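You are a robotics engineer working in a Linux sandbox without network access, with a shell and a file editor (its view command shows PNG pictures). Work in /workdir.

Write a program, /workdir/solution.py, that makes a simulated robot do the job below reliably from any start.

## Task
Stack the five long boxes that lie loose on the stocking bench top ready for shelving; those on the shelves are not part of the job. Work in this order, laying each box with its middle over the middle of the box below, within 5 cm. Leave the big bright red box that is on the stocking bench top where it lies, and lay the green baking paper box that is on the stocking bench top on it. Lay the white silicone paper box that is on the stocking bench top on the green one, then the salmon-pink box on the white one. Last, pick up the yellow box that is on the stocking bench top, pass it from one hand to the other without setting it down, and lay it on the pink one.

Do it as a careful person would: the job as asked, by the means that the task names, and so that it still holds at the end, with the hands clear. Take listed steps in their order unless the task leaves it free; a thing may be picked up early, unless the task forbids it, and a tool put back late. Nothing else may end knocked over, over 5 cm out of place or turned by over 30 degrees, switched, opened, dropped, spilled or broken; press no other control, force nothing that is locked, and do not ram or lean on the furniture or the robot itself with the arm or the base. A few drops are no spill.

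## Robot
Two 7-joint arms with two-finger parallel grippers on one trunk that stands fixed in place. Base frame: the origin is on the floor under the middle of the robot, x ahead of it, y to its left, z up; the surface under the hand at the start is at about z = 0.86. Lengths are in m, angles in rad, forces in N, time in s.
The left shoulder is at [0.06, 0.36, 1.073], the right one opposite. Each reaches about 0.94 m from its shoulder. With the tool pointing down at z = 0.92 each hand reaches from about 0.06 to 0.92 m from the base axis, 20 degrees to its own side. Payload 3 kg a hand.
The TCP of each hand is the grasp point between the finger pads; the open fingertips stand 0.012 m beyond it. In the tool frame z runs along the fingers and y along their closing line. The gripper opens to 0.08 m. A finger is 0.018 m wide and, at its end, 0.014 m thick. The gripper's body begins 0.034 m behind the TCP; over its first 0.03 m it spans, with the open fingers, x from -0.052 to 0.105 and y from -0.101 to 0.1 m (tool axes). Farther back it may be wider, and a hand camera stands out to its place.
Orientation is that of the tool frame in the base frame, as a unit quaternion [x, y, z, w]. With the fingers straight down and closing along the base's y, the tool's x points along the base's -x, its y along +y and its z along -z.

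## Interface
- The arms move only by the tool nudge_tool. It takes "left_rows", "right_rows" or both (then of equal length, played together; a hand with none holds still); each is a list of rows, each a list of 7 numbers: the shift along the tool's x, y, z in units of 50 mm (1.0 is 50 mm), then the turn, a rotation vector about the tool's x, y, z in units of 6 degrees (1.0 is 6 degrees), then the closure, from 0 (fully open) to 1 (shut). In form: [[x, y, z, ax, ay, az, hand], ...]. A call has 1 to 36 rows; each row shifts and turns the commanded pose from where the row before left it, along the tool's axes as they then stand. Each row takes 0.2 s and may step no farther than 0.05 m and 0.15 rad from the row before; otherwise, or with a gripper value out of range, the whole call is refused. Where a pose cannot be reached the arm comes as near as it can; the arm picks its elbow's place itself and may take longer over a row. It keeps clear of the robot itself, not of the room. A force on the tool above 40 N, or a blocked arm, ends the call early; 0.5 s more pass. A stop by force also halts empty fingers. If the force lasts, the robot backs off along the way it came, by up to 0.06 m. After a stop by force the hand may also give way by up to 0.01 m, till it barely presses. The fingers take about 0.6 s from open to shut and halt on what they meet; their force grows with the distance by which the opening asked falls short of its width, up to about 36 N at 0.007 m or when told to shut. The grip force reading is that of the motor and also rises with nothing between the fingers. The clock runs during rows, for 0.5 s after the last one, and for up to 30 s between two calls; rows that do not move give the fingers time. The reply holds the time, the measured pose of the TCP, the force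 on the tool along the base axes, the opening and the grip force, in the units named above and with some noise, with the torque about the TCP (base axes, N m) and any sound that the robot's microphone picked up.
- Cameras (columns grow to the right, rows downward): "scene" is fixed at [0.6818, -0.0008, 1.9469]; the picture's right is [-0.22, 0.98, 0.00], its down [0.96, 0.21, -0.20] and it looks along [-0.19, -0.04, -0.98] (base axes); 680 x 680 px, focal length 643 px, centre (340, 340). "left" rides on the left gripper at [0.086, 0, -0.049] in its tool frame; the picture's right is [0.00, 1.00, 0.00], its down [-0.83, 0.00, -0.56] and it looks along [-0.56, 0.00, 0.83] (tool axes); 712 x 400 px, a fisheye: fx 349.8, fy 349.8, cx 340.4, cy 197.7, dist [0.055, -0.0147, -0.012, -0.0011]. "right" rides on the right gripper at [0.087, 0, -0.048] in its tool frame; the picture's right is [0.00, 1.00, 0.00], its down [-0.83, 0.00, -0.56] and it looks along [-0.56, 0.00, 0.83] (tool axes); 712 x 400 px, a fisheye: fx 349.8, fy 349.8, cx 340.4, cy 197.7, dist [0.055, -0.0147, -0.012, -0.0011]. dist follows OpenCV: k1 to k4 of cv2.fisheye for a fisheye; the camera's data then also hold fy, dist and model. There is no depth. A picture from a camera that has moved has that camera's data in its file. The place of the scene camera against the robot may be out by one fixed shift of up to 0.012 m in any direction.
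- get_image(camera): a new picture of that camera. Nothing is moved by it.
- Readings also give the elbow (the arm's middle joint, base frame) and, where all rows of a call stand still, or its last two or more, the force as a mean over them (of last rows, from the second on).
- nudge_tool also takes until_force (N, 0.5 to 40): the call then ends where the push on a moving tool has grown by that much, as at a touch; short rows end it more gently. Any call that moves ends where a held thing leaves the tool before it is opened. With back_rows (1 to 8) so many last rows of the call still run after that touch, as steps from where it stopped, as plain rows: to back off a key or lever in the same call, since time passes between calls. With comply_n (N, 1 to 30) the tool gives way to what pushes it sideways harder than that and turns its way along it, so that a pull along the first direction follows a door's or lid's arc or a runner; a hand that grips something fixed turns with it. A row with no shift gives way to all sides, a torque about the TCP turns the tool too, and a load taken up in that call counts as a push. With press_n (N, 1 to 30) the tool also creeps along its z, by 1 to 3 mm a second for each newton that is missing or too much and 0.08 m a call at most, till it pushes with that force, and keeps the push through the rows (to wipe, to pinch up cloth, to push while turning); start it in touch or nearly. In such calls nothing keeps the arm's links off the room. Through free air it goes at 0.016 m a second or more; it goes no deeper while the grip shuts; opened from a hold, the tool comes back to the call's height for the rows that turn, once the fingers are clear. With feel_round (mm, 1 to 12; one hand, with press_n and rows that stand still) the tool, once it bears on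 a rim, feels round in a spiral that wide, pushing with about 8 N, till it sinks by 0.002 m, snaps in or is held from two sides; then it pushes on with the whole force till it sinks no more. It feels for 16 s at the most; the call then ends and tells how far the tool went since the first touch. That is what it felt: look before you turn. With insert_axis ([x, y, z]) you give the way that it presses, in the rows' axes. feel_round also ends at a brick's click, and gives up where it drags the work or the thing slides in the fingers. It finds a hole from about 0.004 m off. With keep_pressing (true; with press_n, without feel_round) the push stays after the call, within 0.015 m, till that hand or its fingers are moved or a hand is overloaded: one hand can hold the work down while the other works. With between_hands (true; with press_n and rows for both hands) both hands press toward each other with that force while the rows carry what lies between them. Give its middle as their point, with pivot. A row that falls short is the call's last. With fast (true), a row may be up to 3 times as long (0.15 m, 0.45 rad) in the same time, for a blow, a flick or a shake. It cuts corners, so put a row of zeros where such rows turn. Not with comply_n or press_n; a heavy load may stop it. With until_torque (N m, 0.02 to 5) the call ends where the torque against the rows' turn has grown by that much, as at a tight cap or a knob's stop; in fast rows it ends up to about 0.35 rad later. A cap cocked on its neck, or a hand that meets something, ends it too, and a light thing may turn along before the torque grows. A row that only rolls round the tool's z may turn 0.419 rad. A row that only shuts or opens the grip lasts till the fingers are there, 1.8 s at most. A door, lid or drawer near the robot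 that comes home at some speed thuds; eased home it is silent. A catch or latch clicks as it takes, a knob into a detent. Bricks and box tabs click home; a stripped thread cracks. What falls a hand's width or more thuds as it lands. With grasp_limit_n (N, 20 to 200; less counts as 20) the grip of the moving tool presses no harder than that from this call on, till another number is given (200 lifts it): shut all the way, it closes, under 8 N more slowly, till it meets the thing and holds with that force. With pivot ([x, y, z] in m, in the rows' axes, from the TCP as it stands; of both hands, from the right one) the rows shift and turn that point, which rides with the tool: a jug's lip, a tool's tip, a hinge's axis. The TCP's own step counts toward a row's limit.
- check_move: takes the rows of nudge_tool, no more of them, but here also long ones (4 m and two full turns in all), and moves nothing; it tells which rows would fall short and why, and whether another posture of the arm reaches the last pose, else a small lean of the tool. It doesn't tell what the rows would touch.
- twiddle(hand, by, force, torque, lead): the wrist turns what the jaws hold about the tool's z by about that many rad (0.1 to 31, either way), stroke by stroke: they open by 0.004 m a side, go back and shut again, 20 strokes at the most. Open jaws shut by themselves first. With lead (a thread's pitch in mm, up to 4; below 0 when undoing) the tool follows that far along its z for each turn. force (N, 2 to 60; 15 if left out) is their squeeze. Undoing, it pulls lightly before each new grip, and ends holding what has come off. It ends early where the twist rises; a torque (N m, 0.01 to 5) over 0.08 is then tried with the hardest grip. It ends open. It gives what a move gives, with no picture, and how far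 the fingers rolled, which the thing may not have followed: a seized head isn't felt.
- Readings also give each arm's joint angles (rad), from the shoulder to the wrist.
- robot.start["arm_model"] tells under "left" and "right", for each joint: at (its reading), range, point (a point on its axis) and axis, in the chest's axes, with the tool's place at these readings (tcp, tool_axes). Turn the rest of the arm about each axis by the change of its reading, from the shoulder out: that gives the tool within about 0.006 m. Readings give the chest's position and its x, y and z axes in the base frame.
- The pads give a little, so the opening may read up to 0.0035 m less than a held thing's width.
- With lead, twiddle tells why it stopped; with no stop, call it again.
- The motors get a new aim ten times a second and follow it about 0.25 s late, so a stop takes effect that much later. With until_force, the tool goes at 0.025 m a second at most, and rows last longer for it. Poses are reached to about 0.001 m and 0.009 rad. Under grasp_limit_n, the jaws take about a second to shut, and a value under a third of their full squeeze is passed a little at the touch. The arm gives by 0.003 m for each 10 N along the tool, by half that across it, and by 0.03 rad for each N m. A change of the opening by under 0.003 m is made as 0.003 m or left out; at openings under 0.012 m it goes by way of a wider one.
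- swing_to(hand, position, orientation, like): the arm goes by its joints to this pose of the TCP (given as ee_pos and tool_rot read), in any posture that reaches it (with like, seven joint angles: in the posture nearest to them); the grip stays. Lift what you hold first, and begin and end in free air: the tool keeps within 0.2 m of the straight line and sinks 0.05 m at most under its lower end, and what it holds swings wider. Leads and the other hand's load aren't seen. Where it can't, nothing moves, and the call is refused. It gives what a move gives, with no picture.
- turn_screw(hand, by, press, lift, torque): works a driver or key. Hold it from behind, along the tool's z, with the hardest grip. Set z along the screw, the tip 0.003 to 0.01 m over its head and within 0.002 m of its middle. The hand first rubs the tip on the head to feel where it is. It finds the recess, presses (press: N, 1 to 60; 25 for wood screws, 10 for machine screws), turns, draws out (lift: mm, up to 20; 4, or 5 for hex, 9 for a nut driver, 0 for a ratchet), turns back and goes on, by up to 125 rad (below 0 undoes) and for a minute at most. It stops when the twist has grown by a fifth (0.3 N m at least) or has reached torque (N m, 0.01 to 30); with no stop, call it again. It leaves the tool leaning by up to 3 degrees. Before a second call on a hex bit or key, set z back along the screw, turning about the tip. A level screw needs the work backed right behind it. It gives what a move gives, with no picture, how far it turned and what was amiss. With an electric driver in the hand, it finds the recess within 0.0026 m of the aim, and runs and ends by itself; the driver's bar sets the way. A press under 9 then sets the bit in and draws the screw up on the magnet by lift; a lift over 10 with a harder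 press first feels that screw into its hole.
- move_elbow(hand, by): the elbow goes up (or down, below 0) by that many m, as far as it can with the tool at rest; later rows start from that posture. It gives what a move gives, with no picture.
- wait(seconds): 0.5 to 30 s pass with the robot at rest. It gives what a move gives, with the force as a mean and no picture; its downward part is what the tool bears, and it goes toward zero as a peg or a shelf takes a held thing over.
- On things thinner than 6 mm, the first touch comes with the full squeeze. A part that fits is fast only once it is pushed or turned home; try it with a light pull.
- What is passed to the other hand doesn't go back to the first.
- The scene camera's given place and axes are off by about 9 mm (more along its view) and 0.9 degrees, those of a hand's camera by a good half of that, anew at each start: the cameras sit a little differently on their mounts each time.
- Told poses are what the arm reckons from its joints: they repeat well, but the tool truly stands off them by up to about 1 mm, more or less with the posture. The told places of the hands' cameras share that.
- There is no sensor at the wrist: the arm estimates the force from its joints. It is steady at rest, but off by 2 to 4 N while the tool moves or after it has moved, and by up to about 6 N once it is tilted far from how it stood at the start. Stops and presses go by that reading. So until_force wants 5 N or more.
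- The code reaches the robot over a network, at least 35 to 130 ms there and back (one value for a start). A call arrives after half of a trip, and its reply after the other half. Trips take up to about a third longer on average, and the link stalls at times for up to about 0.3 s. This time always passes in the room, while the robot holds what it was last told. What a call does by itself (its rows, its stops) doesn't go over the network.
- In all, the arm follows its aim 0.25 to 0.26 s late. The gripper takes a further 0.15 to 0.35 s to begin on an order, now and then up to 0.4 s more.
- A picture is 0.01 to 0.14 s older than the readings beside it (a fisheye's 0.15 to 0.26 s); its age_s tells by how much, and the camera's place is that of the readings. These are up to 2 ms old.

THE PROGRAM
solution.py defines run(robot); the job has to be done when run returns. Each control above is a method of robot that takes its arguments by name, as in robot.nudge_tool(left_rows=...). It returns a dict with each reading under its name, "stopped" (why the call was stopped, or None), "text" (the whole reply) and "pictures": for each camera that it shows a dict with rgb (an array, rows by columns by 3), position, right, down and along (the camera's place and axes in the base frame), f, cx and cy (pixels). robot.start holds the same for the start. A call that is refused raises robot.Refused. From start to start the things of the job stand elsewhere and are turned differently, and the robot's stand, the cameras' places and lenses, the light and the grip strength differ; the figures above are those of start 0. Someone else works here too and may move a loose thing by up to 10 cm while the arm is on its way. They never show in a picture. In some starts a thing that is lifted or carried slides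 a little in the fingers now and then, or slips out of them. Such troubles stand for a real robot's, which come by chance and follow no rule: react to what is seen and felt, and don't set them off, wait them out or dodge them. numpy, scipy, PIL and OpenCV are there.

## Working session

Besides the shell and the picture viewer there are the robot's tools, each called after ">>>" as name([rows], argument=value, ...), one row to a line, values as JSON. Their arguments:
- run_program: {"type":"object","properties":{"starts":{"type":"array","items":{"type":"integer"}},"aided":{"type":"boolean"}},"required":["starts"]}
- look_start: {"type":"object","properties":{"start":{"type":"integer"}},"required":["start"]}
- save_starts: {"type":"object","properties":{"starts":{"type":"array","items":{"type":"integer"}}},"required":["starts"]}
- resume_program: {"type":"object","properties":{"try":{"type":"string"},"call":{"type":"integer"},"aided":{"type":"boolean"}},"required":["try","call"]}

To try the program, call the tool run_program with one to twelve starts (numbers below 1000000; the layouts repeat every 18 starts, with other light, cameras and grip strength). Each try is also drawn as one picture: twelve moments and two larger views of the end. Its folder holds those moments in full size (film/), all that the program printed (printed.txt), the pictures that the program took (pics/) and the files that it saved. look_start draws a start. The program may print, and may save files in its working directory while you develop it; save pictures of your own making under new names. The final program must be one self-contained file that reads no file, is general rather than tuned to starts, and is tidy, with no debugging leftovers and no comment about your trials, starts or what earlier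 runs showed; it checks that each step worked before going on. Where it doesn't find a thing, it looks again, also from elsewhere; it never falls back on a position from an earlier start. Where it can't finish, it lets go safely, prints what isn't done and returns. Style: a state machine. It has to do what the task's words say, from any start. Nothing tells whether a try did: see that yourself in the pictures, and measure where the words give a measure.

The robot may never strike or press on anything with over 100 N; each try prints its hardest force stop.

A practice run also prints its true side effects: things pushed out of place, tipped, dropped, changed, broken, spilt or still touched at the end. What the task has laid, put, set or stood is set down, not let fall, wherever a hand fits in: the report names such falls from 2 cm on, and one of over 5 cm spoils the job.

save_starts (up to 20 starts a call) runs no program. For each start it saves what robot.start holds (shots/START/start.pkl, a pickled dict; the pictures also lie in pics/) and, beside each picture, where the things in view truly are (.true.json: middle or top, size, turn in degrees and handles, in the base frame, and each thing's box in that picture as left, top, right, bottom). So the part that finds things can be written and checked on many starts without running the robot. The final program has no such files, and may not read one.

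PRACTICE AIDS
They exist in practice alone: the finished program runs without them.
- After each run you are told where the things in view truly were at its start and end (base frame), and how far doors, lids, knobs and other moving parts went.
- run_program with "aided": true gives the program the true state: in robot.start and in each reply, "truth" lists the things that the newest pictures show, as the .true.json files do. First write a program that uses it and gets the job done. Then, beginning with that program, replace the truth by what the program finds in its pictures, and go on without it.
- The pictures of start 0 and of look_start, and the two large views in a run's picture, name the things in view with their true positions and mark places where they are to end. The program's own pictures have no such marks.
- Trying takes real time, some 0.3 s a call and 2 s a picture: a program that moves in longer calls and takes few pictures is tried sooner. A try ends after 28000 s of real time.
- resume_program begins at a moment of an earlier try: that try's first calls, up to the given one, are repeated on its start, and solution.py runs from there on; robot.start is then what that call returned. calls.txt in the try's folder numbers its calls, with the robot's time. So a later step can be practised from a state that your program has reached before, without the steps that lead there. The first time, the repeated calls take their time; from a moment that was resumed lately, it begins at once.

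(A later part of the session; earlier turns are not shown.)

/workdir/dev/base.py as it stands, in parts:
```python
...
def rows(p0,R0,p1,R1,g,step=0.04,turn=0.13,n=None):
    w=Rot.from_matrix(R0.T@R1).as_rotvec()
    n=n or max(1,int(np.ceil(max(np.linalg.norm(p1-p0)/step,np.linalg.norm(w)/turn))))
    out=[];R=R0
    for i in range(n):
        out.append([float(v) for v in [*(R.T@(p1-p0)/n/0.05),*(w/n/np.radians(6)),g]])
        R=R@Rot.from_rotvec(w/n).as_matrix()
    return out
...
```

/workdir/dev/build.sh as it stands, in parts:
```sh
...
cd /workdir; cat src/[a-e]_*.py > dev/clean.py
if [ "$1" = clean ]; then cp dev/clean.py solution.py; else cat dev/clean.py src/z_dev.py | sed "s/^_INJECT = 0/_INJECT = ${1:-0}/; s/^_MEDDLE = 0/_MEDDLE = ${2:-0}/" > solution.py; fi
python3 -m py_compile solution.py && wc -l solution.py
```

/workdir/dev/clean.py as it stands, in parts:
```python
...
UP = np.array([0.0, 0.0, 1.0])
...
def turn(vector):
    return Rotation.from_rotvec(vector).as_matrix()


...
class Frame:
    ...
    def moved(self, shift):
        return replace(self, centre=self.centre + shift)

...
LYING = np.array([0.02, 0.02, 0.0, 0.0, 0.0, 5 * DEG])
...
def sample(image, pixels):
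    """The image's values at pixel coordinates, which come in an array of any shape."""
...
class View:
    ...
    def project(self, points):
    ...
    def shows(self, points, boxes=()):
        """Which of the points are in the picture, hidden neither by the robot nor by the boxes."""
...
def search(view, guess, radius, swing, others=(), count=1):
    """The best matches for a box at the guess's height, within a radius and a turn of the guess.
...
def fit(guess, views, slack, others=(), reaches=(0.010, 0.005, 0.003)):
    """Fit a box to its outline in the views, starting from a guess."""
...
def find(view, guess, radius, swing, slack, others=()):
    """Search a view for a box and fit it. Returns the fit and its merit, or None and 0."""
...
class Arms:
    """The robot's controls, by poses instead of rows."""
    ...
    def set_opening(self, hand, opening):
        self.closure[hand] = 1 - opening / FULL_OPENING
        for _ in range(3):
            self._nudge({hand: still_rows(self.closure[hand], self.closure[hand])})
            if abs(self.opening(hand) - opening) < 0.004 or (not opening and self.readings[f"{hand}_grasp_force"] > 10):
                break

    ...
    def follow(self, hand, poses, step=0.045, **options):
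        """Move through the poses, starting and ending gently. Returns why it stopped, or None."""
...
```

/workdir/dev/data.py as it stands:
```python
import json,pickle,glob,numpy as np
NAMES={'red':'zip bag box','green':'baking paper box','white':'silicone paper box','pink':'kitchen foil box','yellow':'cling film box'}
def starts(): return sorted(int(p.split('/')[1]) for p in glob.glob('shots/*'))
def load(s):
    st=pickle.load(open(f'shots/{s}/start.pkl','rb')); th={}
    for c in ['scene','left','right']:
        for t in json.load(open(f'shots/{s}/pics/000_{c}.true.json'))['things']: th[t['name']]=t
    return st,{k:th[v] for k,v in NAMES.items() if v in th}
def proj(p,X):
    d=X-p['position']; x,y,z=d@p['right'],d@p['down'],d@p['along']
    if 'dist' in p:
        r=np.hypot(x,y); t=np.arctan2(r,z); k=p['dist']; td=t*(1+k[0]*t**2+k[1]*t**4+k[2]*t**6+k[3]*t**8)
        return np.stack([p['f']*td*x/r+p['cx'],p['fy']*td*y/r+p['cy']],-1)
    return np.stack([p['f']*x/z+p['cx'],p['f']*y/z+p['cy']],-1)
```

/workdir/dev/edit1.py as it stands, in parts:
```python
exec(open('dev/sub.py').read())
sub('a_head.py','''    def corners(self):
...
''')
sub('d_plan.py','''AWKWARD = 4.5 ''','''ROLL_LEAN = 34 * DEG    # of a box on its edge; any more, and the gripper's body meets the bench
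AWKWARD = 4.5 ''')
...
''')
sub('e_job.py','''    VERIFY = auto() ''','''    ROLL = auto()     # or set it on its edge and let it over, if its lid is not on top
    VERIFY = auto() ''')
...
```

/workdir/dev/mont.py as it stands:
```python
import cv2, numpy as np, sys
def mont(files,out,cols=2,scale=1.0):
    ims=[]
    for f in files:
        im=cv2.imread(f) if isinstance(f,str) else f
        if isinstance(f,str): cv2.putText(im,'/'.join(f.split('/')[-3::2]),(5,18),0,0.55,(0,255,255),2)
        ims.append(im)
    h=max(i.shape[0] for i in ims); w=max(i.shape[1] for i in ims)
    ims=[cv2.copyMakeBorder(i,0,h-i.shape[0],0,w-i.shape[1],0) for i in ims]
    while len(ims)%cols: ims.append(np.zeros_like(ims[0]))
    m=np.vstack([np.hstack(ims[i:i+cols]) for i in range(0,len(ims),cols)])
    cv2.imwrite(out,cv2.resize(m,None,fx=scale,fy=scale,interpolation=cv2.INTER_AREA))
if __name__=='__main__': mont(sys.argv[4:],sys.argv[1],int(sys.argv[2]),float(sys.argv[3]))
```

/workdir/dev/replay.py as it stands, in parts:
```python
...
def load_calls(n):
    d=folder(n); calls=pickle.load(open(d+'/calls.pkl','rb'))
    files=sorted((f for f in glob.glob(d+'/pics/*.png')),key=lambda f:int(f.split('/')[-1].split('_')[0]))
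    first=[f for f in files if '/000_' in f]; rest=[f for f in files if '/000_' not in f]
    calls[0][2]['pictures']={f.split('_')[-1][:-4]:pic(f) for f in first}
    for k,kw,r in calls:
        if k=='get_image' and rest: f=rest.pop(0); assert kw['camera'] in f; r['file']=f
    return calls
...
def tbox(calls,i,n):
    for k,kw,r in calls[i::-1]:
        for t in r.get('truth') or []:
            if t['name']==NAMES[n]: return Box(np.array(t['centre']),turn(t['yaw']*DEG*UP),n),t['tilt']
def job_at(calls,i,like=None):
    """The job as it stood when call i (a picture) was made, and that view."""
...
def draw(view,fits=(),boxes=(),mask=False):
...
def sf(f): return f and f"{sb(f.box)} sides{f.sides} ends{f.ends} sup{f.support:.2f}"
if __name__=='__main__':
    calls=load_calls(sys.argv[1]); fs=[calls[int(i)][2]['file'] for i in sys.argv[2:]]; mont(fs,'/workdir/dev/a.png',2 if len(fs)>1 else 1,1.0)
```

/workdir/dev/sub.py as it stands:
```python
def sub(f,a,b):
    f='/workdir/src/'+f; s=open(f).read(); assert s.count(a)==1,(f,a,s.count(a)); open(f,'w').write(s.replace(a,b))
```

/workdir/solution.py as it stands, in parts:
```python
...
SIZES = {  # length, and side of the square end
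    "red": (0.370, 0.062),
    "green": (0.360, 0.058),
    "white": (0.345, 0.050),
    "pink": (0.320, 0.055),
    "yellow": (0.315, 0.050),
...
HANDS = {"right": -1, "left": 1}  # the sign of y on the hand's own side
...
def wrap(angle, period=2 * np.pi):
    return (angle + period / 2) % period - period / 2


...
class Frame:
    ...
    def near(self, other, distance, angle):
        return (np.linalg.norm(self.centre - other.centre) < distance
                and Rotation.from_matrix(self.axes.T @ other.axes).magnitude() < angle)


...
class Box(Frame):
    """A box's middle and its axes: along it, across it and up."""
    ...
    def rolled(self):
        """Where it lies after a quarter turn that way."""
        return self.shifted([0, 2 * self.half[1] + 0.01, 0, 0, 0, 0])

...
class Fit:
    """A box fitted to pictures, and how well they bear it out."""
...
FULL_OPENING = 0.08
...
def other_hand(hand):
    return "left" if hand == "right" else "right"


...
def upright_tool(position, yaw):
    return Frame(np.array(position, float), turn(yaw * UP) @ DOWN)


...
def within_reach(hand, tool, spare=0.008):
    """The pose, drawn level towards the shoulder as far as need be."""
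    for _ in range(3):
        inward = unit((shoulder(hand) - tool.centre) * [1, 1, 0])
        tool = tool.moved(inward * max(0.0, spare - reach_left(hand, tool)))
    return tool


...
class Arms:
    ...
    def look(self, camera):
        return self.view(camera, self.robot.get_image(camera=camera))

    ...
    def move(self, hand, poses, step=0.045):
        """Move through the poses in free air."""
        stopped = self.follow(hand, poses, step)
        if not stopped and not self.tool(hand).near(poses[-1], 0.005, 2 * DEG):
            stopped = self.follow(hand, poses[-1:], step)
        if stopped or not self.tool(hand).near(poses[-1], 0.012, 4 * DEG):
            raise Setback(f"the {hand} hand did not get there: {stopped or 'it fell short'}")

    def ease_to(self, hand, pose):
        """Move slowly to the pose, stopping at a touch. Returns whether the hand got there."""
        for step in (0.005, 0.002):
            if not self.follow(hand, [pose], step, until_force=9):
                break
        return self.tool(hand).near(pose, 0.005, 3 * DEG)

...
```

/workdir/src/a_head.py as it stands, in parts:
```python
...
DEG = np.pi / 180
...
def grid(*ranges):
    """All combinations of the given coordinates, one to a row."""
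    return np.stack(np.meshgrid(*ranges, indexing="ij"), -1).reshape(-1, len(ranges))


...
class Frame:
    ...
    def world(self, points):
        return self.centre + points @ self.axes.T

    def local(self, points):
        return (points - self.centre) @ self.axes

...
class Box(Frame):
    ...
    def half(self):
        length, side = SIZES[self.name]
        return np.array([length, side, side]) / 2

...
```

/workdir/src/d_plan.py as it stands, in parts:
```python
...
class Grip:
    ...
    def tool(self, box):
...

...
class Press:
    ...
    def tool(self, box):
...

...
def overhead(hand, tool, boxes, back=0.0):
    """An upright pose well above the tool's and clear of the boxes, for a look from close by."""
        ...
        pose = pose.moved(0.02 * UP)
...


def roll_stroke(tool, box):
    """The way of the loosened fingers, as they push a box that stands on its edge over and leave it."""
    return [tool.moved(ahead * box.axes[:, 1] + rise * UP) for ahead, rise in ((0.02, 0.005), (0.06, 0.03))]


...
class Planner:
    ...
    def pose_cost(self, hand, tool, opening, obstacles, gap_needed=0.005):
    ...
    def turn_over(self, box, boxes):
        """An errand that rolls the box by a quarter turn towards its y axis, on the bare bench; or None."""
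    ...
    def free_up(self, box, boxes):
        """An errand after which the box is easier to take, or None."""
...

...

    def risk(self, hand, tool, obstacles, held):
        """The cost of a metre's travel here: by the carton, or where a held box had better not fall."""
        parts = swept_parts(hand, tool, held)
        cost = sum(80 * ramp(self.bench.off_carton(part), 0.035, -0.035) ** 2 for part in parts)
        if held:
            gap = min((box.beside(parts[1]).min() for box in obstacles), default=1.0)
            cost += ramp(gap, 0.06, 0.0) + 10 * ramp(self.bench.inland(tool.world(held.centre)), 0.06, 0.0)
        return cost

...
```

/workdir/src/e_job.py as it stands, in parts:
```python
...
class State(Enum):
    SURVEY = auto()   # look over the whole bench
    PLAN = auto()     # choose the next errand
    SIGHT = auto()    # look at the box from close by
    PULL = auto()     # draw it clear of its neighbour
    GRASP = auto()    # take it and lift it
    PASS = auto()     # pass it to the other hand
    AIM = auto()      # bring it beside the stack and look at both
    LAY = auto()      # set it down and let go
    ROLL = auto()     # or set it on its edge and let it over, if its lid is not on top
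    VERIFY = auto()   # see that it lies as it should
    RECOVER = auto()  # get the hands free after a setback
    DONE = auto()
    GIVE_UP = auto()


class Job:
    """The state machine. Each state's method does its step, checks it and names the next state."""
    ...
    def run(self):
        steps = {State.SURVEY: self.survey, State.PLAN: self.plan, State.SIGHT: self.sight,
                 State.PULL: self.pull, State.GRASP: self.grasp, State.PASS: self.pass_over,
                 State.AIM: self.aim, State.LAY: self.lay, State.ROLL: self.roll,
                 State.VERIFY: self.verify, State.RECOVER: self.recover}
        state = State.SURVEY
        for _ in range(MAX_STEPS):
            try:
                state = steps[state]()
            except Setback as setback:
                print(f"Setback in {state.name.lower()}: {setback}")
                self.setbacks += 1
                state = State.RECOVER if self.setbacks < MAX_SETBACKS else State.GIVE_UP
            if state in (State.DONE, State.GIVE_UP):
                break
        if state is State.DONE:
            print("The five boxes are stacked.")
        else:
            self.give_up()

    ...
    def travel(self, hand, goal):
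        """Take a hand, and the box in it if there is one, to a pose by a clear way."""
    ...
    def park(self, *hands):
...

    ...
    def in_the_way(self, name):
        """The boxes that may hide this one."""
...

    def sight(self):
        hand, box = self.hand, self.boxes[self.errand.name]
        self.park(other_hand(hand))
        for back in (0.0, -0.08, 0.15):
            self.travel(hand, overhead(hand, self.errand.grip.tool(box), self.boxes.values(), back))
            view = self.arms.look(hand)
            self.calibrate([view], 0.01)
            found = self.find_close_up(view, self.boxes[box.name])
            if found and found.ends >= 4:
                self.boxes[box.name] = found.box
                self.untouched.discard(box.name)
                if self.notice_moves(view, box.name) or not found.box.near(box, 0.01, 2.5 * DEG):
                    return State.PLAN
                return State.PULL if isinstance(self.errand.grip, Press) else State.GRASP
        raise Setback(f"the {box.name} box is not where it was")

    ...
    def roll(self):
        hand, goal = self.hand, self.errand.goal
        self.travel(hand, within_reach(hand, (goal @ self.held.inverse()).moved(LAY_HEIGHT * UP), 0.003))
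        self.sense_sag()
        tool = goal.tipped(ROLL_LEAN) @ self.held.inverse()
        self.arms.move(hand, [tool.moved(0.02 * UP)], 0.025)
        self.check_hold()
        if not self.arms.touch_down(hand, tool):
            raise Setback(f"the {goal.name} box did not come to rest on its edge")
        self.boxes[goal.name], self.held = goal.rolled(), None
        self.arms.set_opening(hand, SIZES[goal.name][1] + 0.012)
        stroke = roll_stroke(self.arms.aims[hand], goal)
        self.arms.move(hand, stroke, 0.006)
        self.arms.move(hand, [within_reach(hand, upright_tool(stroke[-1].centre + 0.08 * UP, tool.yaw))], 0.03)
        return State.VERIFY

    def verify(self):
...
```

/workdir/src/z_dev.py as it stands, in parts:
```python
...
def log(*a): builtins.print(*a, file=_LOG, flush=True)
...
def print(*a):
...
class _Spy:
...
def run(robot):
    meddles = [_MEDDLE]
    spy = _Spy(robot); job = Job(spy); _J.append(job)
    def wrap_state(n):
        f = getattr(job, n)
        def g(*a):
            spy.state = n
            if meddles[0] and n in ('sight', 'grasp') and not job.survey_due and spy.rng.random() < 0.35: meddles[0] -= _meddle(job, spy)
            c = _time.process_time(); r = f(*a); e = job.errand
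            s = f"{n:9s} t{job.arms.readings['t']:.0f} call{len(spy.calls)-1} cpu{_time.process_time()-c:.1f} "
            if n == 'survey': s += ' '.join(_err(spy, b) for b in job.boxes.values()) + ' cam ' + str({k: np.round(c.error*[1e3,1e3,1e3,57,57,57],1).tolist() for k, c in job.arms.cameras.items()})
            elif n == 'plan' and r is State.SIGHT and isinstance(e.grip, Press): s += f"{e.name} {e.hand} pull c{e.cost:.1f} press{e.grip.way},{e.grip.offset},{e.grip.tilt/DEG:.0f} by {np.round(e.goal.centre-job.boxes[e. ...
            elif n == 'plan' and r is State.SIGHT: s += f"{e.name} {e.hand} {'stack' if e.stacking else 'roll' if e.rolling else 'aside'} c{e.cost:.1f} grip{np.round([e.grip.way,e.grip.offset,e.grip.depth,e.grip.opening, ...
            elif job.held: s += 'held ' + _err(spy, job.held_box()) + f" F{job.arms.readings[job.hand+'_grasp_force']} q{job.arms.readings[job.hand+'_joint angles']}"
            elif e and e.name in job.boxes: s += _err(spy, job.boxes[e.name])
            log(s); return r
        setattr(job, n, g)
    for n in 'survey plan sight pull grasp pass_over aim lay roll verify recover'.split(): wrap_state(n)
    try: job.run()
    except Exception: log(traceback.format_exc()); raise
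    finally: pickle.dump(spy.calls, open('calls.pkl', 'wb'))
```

View /workdir/runs/039_start0/film.png

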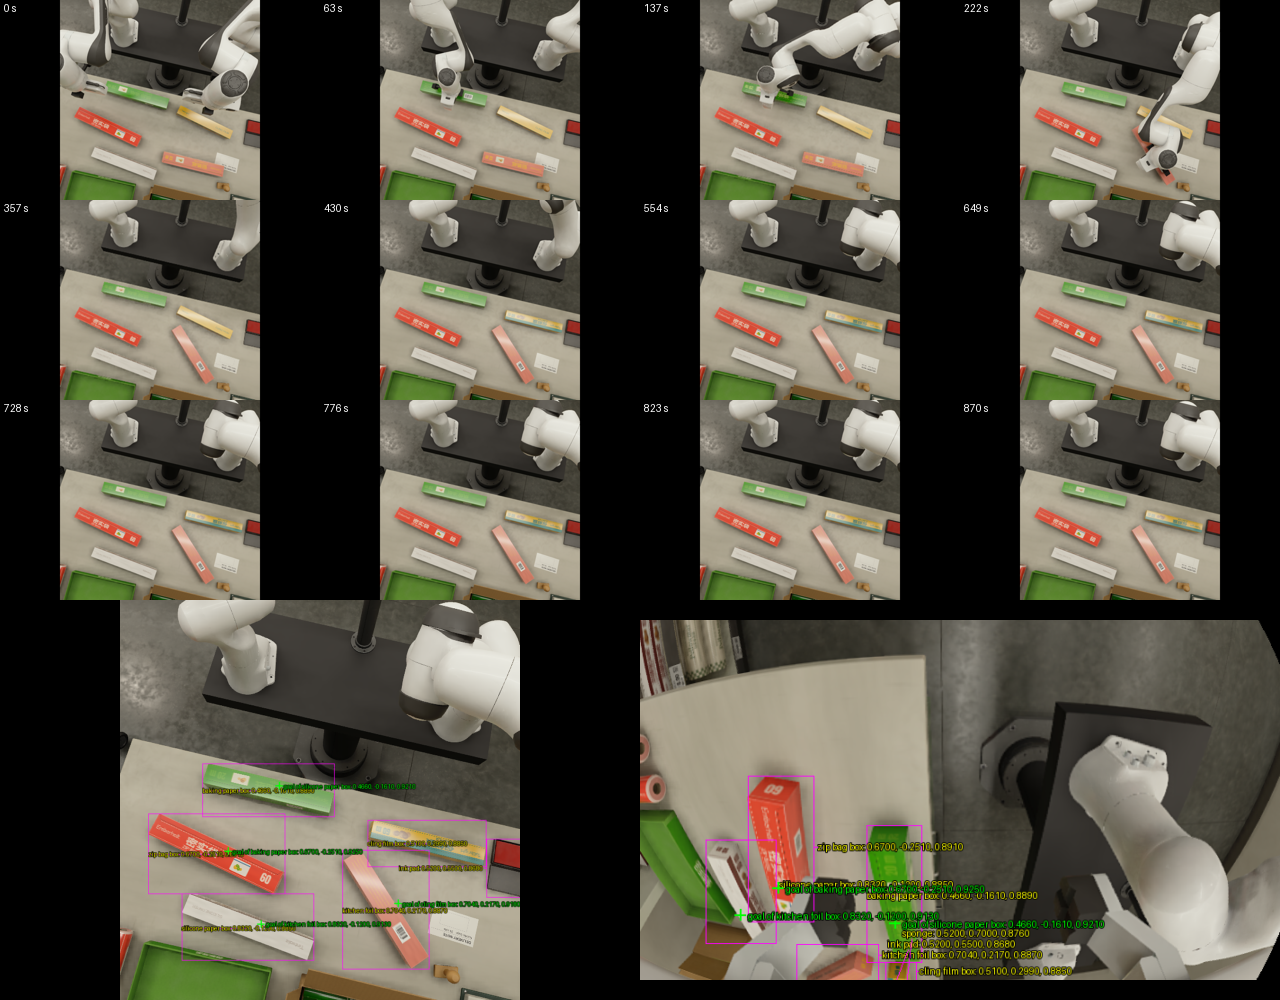

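```bash
cd /workdir; cat > dev/t_roll.py <<'EOF'
import sys; sys.path.insert(0,'dev')
from replay import *
calls=load_calls(sys.argv[1])
for i in range(int(sys.argv[2]),int(sys.argv[3])+1):
    k,kw,r=calls[i]; h='left' if 'left_rows' in kw else 'right'
    t=[t for t in r.get('truth') or [] if t['name']==NAMES[sys.argv[4]]]
    if k=='nudge_tool':
        R=Rotation.from_quat(r[h+'_tool_rot']).as_matrix()
        print(i,h,len(kw[h+'_rows']),kw.get('until_force'),r[h+'_ee_pos'],'lean %.1f'%(np.arccos(-R[2,2])/DEG),'w',r[h+'_gripper_width'],'g',r[h+'_grasp_force'],'F',r[h+'_contact_force'],'T',r[h+'_ft_torque'],(r['stopped'] or '')[:40],t and (t[0]['centre'],t[0]['yaw'],t[0]['tilt']))
    else: print(i,k,kw,t and (t[0]['centre'],t[0]['yaw'],t[0]['tilt']))
EOF
python3 dev/t_roll.py 39:0 144 153 pink; python3 dev/t_roll.py 39:0 162 175 pink; python3 -c "
import pickle; c=pickle.load(open('runs/039_start0/calls.pkl','rb')); print(c[172][2]['text'][:900])"
```

```text
144 left 6 None [0.7402, 0.1786, 0.9388] lean 0.3 w 0.0539 g 16.9 F [-0.4, 0.6, -0.9] T [-0.03, -0.06, 0.14]  ([0.741, 0.178, 0.929], -135.0, 180)
145 get_image {'camera': 'left'} ([0.741, 0.178, 0.929], -135.0, 180)
146 left 11 None [0.7219, 0.1971, 0.9279] lean 34.0 w 0.0539 g 17.6 F [1.7, -1.3, -2.5] T [0.18, 0.1, 0.01]  ([0.727, 0.192, 0.92], -135.0, 146)
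147 left 18 6 [0.7222, 0.1971, 0.9061] lean 34.0 w 0.0539 g 17.2 F [0.9, -0.3, -0.6] T [0.21, -0.12, -0.05] stopped in row 11 (left hand): the force ([0.727, 0.192, 0.898], -135.0, 146)
148 left 2 None [0.7223, 0.1966, 0.9067] lean 34.0 w 0.0672 g 1.0 F [1.6, -1.0, 2.9] T [0.04, -0.09, -0.06]  ([0.731, 0.189, 0.897], -135.0, 154)
149 left 15 None [0.6792, 0.2395, 0.9361] lean 34.0 w 0.0668 g 0.1 F [0.5, -0.4, 0.8] T [0.1, -0.1, 0.02]  ([0.705, 0.214, 0.887], -135.0, 90)
150 left 10 None [0.6794, 0.2409, 1.016] lean 0.4 w 0.0668 g 0.1 F [0.0, 0.8, 1.0] T [-0.01, -0.11, -0.18]  ([0.705, 0.214, 0.887], -135.0, 90)
151 left 4 None [0.6934, 0.2262, 1.0376] lean 0.4 w 0.0668 g 0.0 F [-0.8, 0.4, 0.0] T [-0.08, -0.16, -0.03]  ([0.705, 0.214, 0.887], -135.0, 90)
152 get_image {'camera': 'left'} ([0.705, 0.214, 0.887], -135.0, 90)
153 left 15 None [0.3687, 0.5816, 1.1983] lean 0.5 w 0.0668 g 0.1 F [1.4, -1.2, -0.1] T [-0.01, 0.16, 0.04]  ([0.705, 0.214, 0.887], -135.0, 90)
162 left 13 9 [0.705, 0.2167, 0.8959] lean 0.1 w 0.0798 g 0.1 F [1.0, -0.7, 2.0] T [-0.03, 0.07, 0.05]  ([0.705, 0.214, 0.887], -135.0, 90)
163 left 2 None [0.7051, 0.2166, 0.896] lean 0.1 w 0.0539 g 18.2 F [-0.6, -0.1, 4.0] T [-0.02, -0.05, 0.13]  ([0.704, 0.215, 0.888], -135.0, 90)
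164 left 6 None [0.7052, 0.2166, 0.9259] lean 0.1 w 0.0539 g 17.7 F [1.0, -0.4, -3.1] T [-0.04, 0.04, 0.09]  ([0.704, 0.215, 0.917], -135.0, 90)
165 get_image {'camera': 'scene'} ([0.704, 0.215, 0.917], -135.0, 90)
166 get_image {'camera': 'left'} ([0.704, 0.215, 0.917], -135.0, 90)
167 left 6 None [0.7406, 0.1817, 0.9361] lean 0.5 w 0.0539 g 17.6 F [0.3, 1.3, -0.9] T [-0.3, -0.2, -0.04]  ([0.74, 0.18, 0.927], -135.0, 90)
168 get_image {'camera': 'left'} ([0.74, 0.18, 0.927], -135.0, 90)
169 left 11 None [0.7228, 0.1995, 0.9264] lean 34.2 w 0.0539 g 17.5 F [1.2, -0.2, -2.1] T [0.23, 0.01, -0.03]  ([0.726, 0.194, 0.92], -135.0, 56)
170 left 18 6 [0.7228, 0.2, 0.9047] lean 34.0 w 0.0539 g 18.0 F [0.7, 0.0, -0.6] T [0.28, -0.02, 0.05] stopped in row 11 (left hand): the force ([0.726, 0.195, 0.898], -135.0, 56)
171 left 2 None [0.723, 0.1997, 0.9056] lean 34.0 w 0.0672 g 0.4 F [1.3, -0.6, 4.1] T [0.13, -0.01, 0.01]  ([0.73, 0.191, 0.897], -135.0, 64)
172 left 15 None [0.6988, 0.2235, 0.9177] lean 34.0 w 0.0668 g 0.1 F [2.4, 0.9, 1.4] T [0.08, 0.13, -0.1] stopped in row 9 (left hand): the force  ([0.707, 0.214, 0.887], -134.0, 0)
173 left 2 None [0.6987, 0.2238, 0.9178] lean 34.0 w 0.0798 g 0.1 F [2.4, 1.0, 1.5] T [0.09, 0.12, -0.1]  ([0.707, 0.214, 0.887], -134.0, 0)
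174 left 6 None [0.6991, 0.2242, 0.9674] lean 34.0 w 0.0798 g 0.1 F [1.3, -0.1, 0.4] T [0.1, 0.06, -0.13]  ([0.707, 0.214, 0.887], -134.0, 0)
175 left 16 None [0.3689, 0.5803, 1.1995] lean 0.3 w 0.0798 g 0.1 F [2.1, -1.2, -0.9] T [0.12, 0.22, -0.07]  ([0.707, 0.214, 0.887], -134.0, 0)
t: 312.6
left_ee_pos: [0.6988, 0.2235, 0.9177]
left_tool_rot: [0.884, 0.365, 0.11, 0.271]
left_contact_force: [2.4, 0.9, 1.4]
left_ft_torque: [0.08, 0.13, -0.1]
left_gripper_width: 0.0668
left_grasp_force: 0.1
left_joint angles: [-0.332, 0.457, 0.576, 2.115, 0.62, 0.185, -2.808]
left_elbow: [0.2649, 0.383, 1.3261]
right_ee_pos: [0.3695, -0.5813, 1.1985]
right_tool_rot: [0.71, -0.705, 0.0, -0.002]
right_contact_force: [0.7, 1.2, -0.9]
right_ft_torque: [0.1, 0.19, 0.29]
right_gripper_width: 0.0696
right_grasp_force: 0.1
right_joint angles: [0.7, -1.054, -0.813, 2.232, -0.693, 1.735, -1.499]
right_elbow: [-0.0899, -0.565, 1.278]
left joints allow a turn about the tool's z of: [2.094, -5.236]
chest position: [0.0, -0.0, 1.0728]
chest axes: [[1.0, 0.0, -0.0001], [0.0, 1.0, 0.0001], [0.0001, -0.0001, 1.0]]
stops so far: 1, the hardest at 40 N
stopped in row 9 (left hand): the force on the tool
```

```bash
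cd /workdir; cat > dev/t_faces.py <<'EOF'
import sys; sys.path.insert(0,'dev')
from replay import *
def face(view,box,cell=0.001):
    P=box.world(grid(np.arange(-box.half[0]-.006,box.half[0]+.006,cell),np.arange(-box.half[1]-.012,box.half[1]+.012,cell),[box.half[2]]))
    n=len(np.arange(-box.half[0]-.006,box.half[0]+.006,cell))
    im=sample(np.float32(view.lens['rgb']),view.project(P)); im[~view.shows(P)]*=0.35
    return np.uint8(im.reshape(n,-1,3).transpose(1,0,2)[::-1,:,::-1])
if __name__=='__main__':
    calls=load_calls(sys.argv[1]); rows=[]; seen=set()
    for i,(k,kw,r) in enumerate(calls):
        if k=='get_image' and 'file' in r and r['state']['at']=='sight':
            job,view=job_at(calls,i); nxt=next((c[2]['state'] for c in calls[i+1:] if 'state' in c[2] and c[2]['state']['held']),None)
            j=max(j for j in range(i) if calls[j][1].get('camera')=='scene'); _,scene=job_at(calls,j)
            name=min(job.boxes.values(),key=lambda b:np.linalg.norm(b.centre[:2]-job.arms.tool(kw['camera']).centre[:2])).name
            b,tilt=tbox(calls,i,name)
            if (name,j) in seen or len(rows)>=int(sys.argv[2]): continue
            seen.add((name,j))
            f=np.hstack([cv2.resize(face(v,b),(600,120)) for v in (scene,view)]); cv2.putText(f,f'{i} {tilt}',(2,14),0,.5,(255,0,0),1); rows.append(f)
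    cv2.imwrite('dev/a.png',np.vstack(rows))
EOF
python3 dev/t_faces.py 39:0 11
```

```text
(no output)
```

View /workdir/dev/a.png

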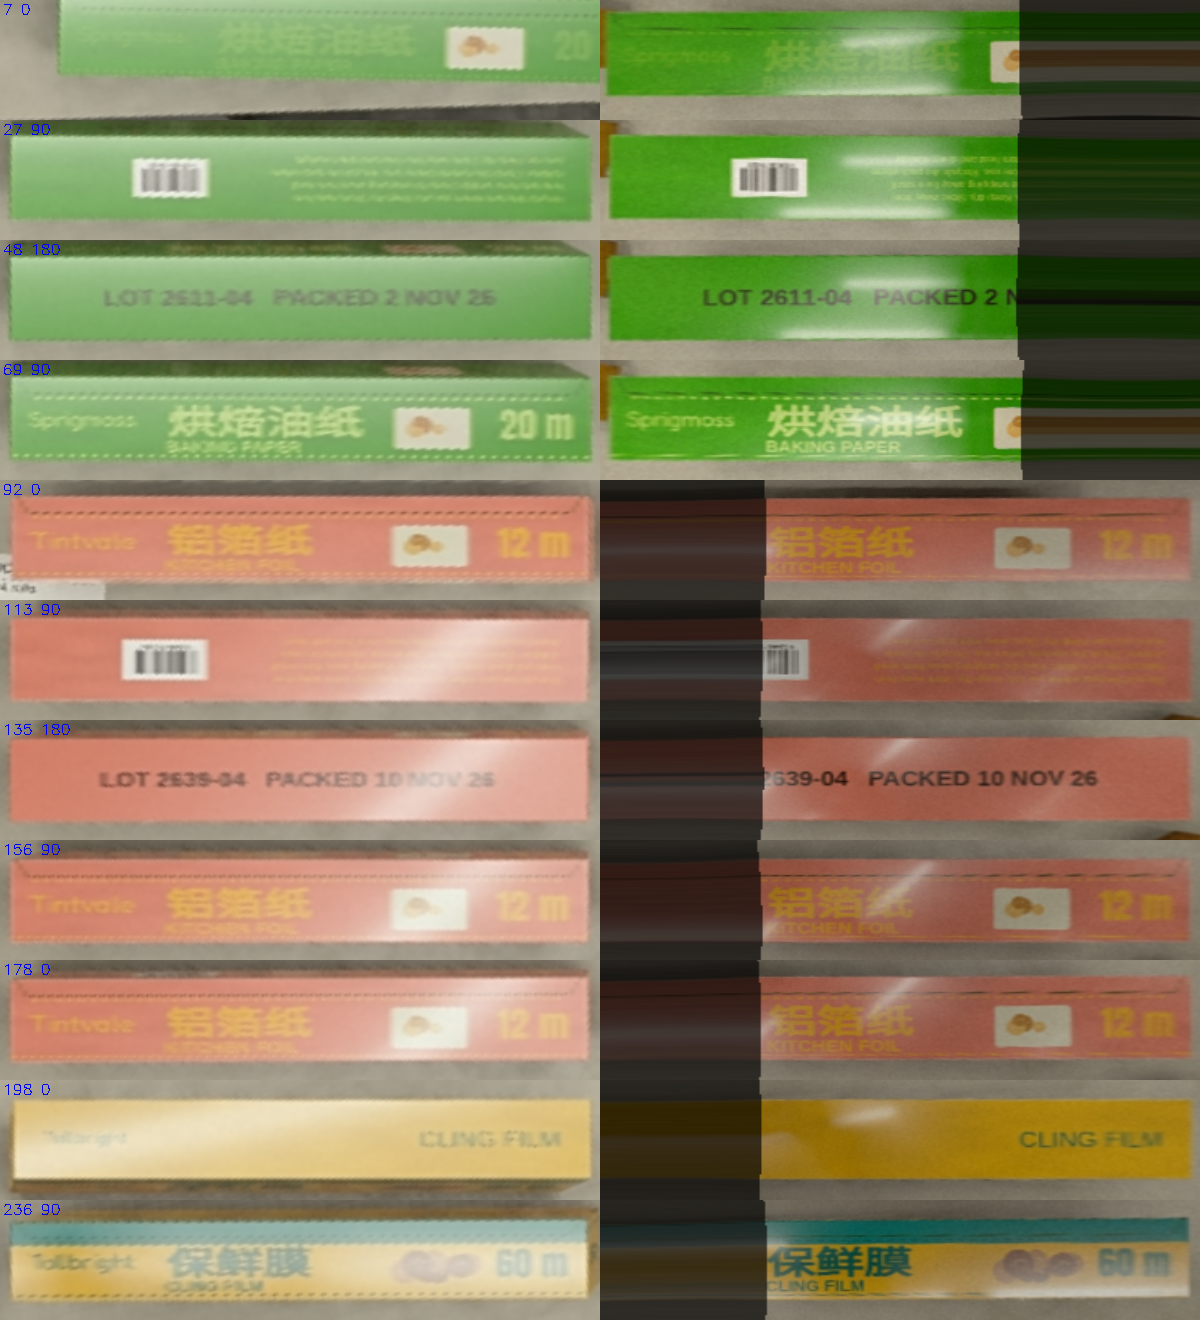

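```bash
cd /workdir; cat > dev/x_stroke.py <<'EOF'

def run(robot):
    arms = Arms(robot); hand = 'left'; arms.closure[hand] = 1.0
    def say(tag):
        r = arms.readings; t = [t for t in r.get('truth') or [] if t['name'] == 'kitchen foil box']
        print(tag, np.round((arms.tool(hand).centre - p0) @ B * 1000).tolist(), 'w', r['left_gripper_width'], 'g', r['left_grasp_force'], 'F', r['left_contact_force'], (r['stopped'] or '')[:30], t and (np.round((t[0]['centre'] - p0) @ B * 1000).tolist(), t[0]['tilt']))
    p0 = arms.tool(hand).centre * [1, 1, 0] + [0, 0, 0.86]; B = turn(45 * DEG * UP)[:, 1:]
    say('start')
    tool = arms.aims[hand]
    arms.set_opening(hand, 0.067); say('open')
    for a in np.arange(0.005, 0.061, 0.005):
        arms.follow(hand, [tool.moved(a * B[:, 0] + np.interp(a, [0, .02, .06], [0, .005, .03]) * UP)], 0.006); say('%.0f' % (a * 1000))
EOF
cat dev/clean.py dev/x_stroke.py > solution.py; sed -n 168,174p runs/039_start0/calls.txt | cut -c1-150
```

```text
168 303.2 s get_image
169 306.1 s nudge_tool
170 308.9 s nudge_tool
171 310.3 s nudge_tool
172 312.6 s nudge_tool
173 314.1 s nudge_tool
174 315.9 s nudge_tool
```

>>> resume_program(try="039_start0", call=170, aided=true)

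```text
start 0: the program ran to its end; ended at 327 s after 13 calls; force stops 0; side effects: none; picture: runs/040_start0/film.png
truly, at the start (base frame, m): baking paper box middle [0.465, -0.147, 0.889], turned -93.0 degrees; zip bag box middle [0.67, -0.251, 0.891], turned 78.0 degrees; silicone paper box middle [0.832, -0.12, 0.885], turned -97.0 degrees; kitchen foil box middle [0.755, 0.23, 0.888], turned -90.0 degrees; cling film box middle [0.525, 0.251, 0.885], turned 77.0 degrees; front carton flap middle [0.894, 0.205, 1.007], turned to 128.0 degrees (shut 0.0, open 150.0)
truly, at the end (base frame, m): baking paper box middle [0.466, -0.161, 0.889], turned -90.0 degrees; zip bag box middle [0.67, -0.251, 0.891], turned 78.0 degrees; silicone paper box middle [0.832, -0.12, 0.885], turned -97.0 degrees; kitchen foil box middle [0.706, 0.215, 0.887], turned -136.0 degrees; cling film box middle [0.525, 0.251, 0.885], turned 77.0 degrees; delivery note middle [0.712, 0.42, 0.86], turned -94.0 degrees; front carton flap middle [0.894, 0.205, 1.007], turned to 128.1 degrees (shut 0.0, open 150.0); rubber stamp middle [0.83, 0.415, 0.899], turned -82.0 degrees; handle bag roll middle [0.952, 0.207, 0.89], turned -90.0 degrees; handle bag roll middle [0.979, 0.207, 0.935], turned -90.0 degrees; open carton middle [1.005, 0.205, 0.916], turned -90.0 degrees; top bench drawer middle [0.631, 0.502, 0.728], slid to 0.0 (shut 0.0, open 0.4); clear key middle [0.893, 0.504, 0.901], slid to -0.0 (shut 0.0, open 0.004); left carton flap middle [1.005, 0.376, 1.011], turned to 108.0 degrees (shut 0.0, open 150.0); ink pad middle [0.52, 0.55, 0.868], turned -90.0 degrees; station power switch middle [0.933, 0.531, 0.901], turned to 12.0 degrees (shut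 -12.0, open 12.0)
truly, parts that move: front carton flap turns from 0 (shut) to 150 (open) degrees: 128 at the start, 128 to 128.1 on the way, 128.1 at the end; left carton flap turns from 0 (shut) to 150 (open) degrees: 108 at the start, 108 to 108 on the way, 108 at the end; right carton flap turns from 0 (shut) to 150 (open) degrees: 112 at the start, 112 to 112 on the way, 112 at the end; clear key slides from 0 (shut) to 4 (open) mm: -0 at the start, -0 to -0 on the way, -0 at the end; back carton flap turns from 0 (shut) to 150 (open) degrees: 102 at the start, 102 to 102 on the way, 102 at the end; station power switch turns from -12 (shut) to 12 (open) degrees: 12 at the start, 12 to 12 on the way, 12 at the end; top bench drawer slides from 0 (shut) to 400 (open) mm: 0 at the start, 0 to 0 on the way, 0 at the end
start [0.0, 45.0] w 0.0539 g 17.5 F [0.7, 0.0, -0.6] stopped in row 11 (left hand): ([-6.0, 38.0], 56)
open [-0.0, 46.0] w 0.0672 g 1.1 F [1.3, -0.6, 4.1]  ([-11.0, 37.0], 64)
5 [5.0, 46.0] w 0.0668 g 0.5 F [2.2, -1.0, 2.1]  ([-8.0, 38.0], 59)
10 [10.0, 47.0] w 0.0668 g 1.0 F [3.1, -0.3, 2.1]  ([-5.0, 38.0], 55)
15 [15.0, 49.0] w 0.0672 g 1.1 F [2.9, -0.8, 3.6]  ([-2.0, 39.0], 50)
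20 [20.0, 51.0] w 0.0672 g 0.8 F [2.6, -1.5, 5.0]  ([1.0, 39.0], 45)
25 [25.0, 52.0] w 0.0668 g 0.2 F [2.2, 0.2, 0.9]  ([11.0, 38.0], 31)
30 [30.0, 56.0] w 0.0668 g 0.3 F [1.8, -0.3, 1.5]  ([23.0, 27.0], 0)
35 [35.0, 59.0] w 0.0668 g 0.2 F [3.2, -0.6, -0.1]  ([23.0, 27.0], 0)
40 [40.0, 61.0] w 0.0668 g 0.1 F [2.6, -0.8, 0.3]  ([23.0, 27.0], 0)
45 [45.0, 64.0] w 0.0668 g 0.2 F [2.3, -0.9, 1.6]  ([23.0, 27.0], 0)
50 [50.0, 68.0] w 0.0668 g 0.0 F [1.9, -0.5, 0.6]  ([23.0, 27.0], 0)
55 [55.0, 71.0] w 0.0668 g 0.0 F [2.0, -1.2, 1.1]  ([23.0, 27.0], 0)
60 [60.0, 74.0] w 0.0668 g 0.1 F [1.8, -0.5, 0.6]  ([23.0, 27.0], 0)
```

```bash
cd /workdir; cat > dev/t_band.py <<'EOF'
import sys; sys.path.insert(0,'dev')
from replay import *
calls=load_calls(sys.argv[1]); name=sys.argv[2]; ims=[]
for i,(k,kw,r) in enumerate(calls):
    if k=='get_image' and 'file' in r and int(sys.argv[3])<=i<=int(sys.argv[4]):
        job,view=job_at(calls,i); b,tilt=tbox(calls,i,name); others=job.in_the_way(name)
        f=fit(b,[view],LYING,others); g,m=find(view,b,0.13,45*DEG,LYING,others); s=search(view,b,0.13,45*DEG,others)[0]
        print(i,kw['camera'],r['state']['at'],tilt,'| truth fit',np.round(b.local(f.box.centre)*1000),f.sides,f.ends,round(f.support,2),'| score %.2f'%s[1],np.round(b.local(s[0].centre)*1000),'| find',g and (np.round(b.local(g.box.centre)*1000),round(g.support,2)),round(m,2))
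        if kw['camera']!='scene': ims.append(draw(view,[f]))
cv2.imwrite('dev/a.png',np.hstack(ims[:2]))
EOF
python3 dev/t_band.py 39:0 yellow 212 243
```

```text
215 left verify 90 | truth fit [1. 0. 0.] 34 3 0.48 | score 0.05 [0. 0. 0.] | find None 0.0
219 scene survey 90 | truth fit [-1. -0.  0.] 90 24 0.92 | score 0.19 [0. 0. 0.] | find (array([-1., -0.,  0.]), np.float64(0.92)) 0.16
221 right survey 90 | truth fit [-7.  2.  0.] 8 21 0.92 | score 0.24 [92. -2.  0.] | find None 0.0
223 right survey 90 | truth fit [-7. -1.  0.] 22 14 0.98 | score 0.26 [100.  -2.   0.] | find None 0.0
225 right survey 90 | truth fit [0. 0. 0.] 0 0 0.0 | score 0.00 [0. 0. 0.] | find None 0.0
227 right survey 90 | truth fit [-3.  1.  0.] 90 25 0.94 | score 0.37 [ 0. -4.  0.] | find (array([-3.,  1.,  0.]), np.float64(0.94)) 0.32
230 left survey 90 | truth fit [-0. -0.  0.] 45 26 0.74 | score 0.28 [-4. -8.  0.] | find None 0.0
232 left survey 90 | truth fit [1. 0. 0.] 90 26 0.96 | score 0.34 [4. 4. 0.] | find (array([1., 0., 0.]), np.float64(0.96)) 0.31
234 scene plan 90 | truth fit [-1. -0.  0.] 90 24 0.92 | score 0.20 [0. 0. 0.] | find (array([-1., -0.,  0.]), np.float64(0.92)) 0.17
236 left sight 90 | truth fit [-1.  2.  0.] 22 4 0.4 | score 0.04 [-108.   -2.    0.] | find None 0.0
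238 left sight 90 | truth fit [-0.  1.  0.] 19 4 0.49 | score 0.11 [ 0. -4.  0.] | find None 0.0
240 left sight 90 | truth fit [-0.  0.  0.] 31 26 0.67 | score 0.07 [ 0. -8.  0.] | find None 0.0
```

```bash
cd /workdir; cat > dev/edit2.py <<'EOF'
exec(open('dev/sub.py').read())
sub('d_plan.py','''((0.02, 0.005), (0.06, 0.03))''','''((0.024, 0.007), (0.06, 0.03))''')
sub('e_job.py','''        self.boxes[goal.name], self.held = goal.rolled(), None
        self.arms.set_opening(hand, SIZES[goal.name][1] + 0.012)
        stroke = roll_stroke(self.arms.aims[hand], goal)
        self.arms.move(hand, stroke, 0.006)
        self.arms.move(hand, [within_reach(hand, upright_tool(stroke[-1].centre + 0.08 * UP, tool.yaw))], 0.03)
        return State.VERIFY
''','''        self.boxes[goal.name] = goal.rolled()
        self.held = self.dropped = None
        for opening, pose in zip((SIZES[goal.name][1] + 0.012, FULL_OPENING), roll_stroke(self.arms.aims[hand], goal)):
            self.arms.set_opening(hand, opening)
            self.arms.ease_to(hand, pose)
        self.arms.move(hand, [within_reach(hand, upright_tool(pose.centre + 0.08 * UP, tool.yaw))], 0.03)
        return State.INSPECT
''')
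sub('e_job.py','''    SIGHT = auto() ''','''    INSPECT = auto()  # see whether a box that has fallen is still the right way up
    SIGHT = auto() ''')
sub('e_job.py','''State.PLAN: self.plan, State.SIGHT: self.sight,''','''State.PLAN: self.plan, State.INSPECT: self.inspect, State.SIGHT: self.sight,''')
sub('e_job.py','''    def sight(self):
''','''    def inspect(self):
        box = self.boxes[self.errand.name]
        for side in (1, -1):
            stand = self.planner.side_view(box, side, self.boxes.values())
            if stand:
                hand, pose = stand
                self.park(other_hand(hand))
                self.travel(hand, pose)
                self.arms.look(hand)
        return State.PLAN

    def sight(self):
''')
sub('d_plan.py','''    def risk(self, hand, tool, obstacles, held):
''','''    def side_view(self, box, side, boxes):
        """A hand and its pose for a look at the box's top and at one long side; None if there is none."""
        tool = upright_tool(box.centre, box.yaw + side * 90 * DEG)
        stands = [(hand, overhead(hand, tool, boxes, 0.06)) for hand in HANDS]
        costs = [self.pose_cost(hand, pose.moved(-0.03 * UP), FULL_OPENING, []) + 30 * np.linalg.norm(pose.centre - box.centre)
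                 for hand, pose in stands]
        return stands[np.argmin(costs)] if min(costs) < np.inf else None

    def risk(self, hand, tool, obstacles, held):
''')
sub('z_dev.py',"'survey plan sight","'survey plan inspect sight")
EOF
python3 dev/edit2.py
cat > dev/x_roll.py <<'EOF'

# experiment: roll each box through its four faces
def _true(job, n, like=None):
    t = job.arms.robot.truth[n]; yaw = t['yaw'] * DEG
    if like is not None: yaw = like.yaw + wrap(yaw - like.yaw, np.pi)
    return Box(np.array(t['centre']), turn(yaw * UP), n)
def _xplan(job):
    spy = job.arms.robot
    if job.survey_due: return State.SURVEY
    todo = job.__dict__.setdefault('todo', [n for n in _XNAMES for _ in range(4)])
    if job.__dict__.pop('did', None):
        todo.pop(0); job.park(*HANDS); job.arms.look('scene'); n = job.errand.name
        log('   FELL face', n, {a: b for a, b in (spy.truth.get(n) or {}).items() if a in ('centre', 'yaw', 'tilt')}, np.round(job.boxes[n].local(_true(job, n).centre) * 1000))
        job.boxes[n] = _true(job, n, job.boxes[n])
    while todo:
        box = job.boxes.get(todo[0]) or _true(job, todo[0]); job.boxes[box.name] = box
        job.errand = job.planner.turn_over(box, job.boxes)
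        if not job.errand and job.__dict__.get('freed') != box.name: job.errand = job.planner.free_up(box, job.boxes); job.freed = box.name
        if job.errand:
            job.hand = job.errand.hand
            return State.SIGHT
        log('!! no roll for', todo[0]); todo.pop(0)
    return State.DONE
_roll = Job.roll
def _xroll(job):
    r = _roll(job); job.did = True; return r
_close = Job.find_close_up
def _xclose(job, view, box):
    f = _close(job, view, box); t = _true(job, box.name, box)
    if not f or not f.box.near(t, 0.006, 2 * DEG): log('   FELL close-up miss', box.name, job.arms.robot.truth[box.name]['tilt'], f and np.round(t.local(f.box.centre) * 1000)); f = Fit(t, [], 99, 99, 1.0)
    return f
Job.plan = _xplan; Job.roll = _xroll; Job.find_close_up = _xclose
_XNAMES = ('white', 'yellow', 'green', 'pink')
EOF
dev/build.sh && cat dev/x_roll.py >> solution.py && python3 -m py_compile solution.py
```

```text
1907 solution.py
```

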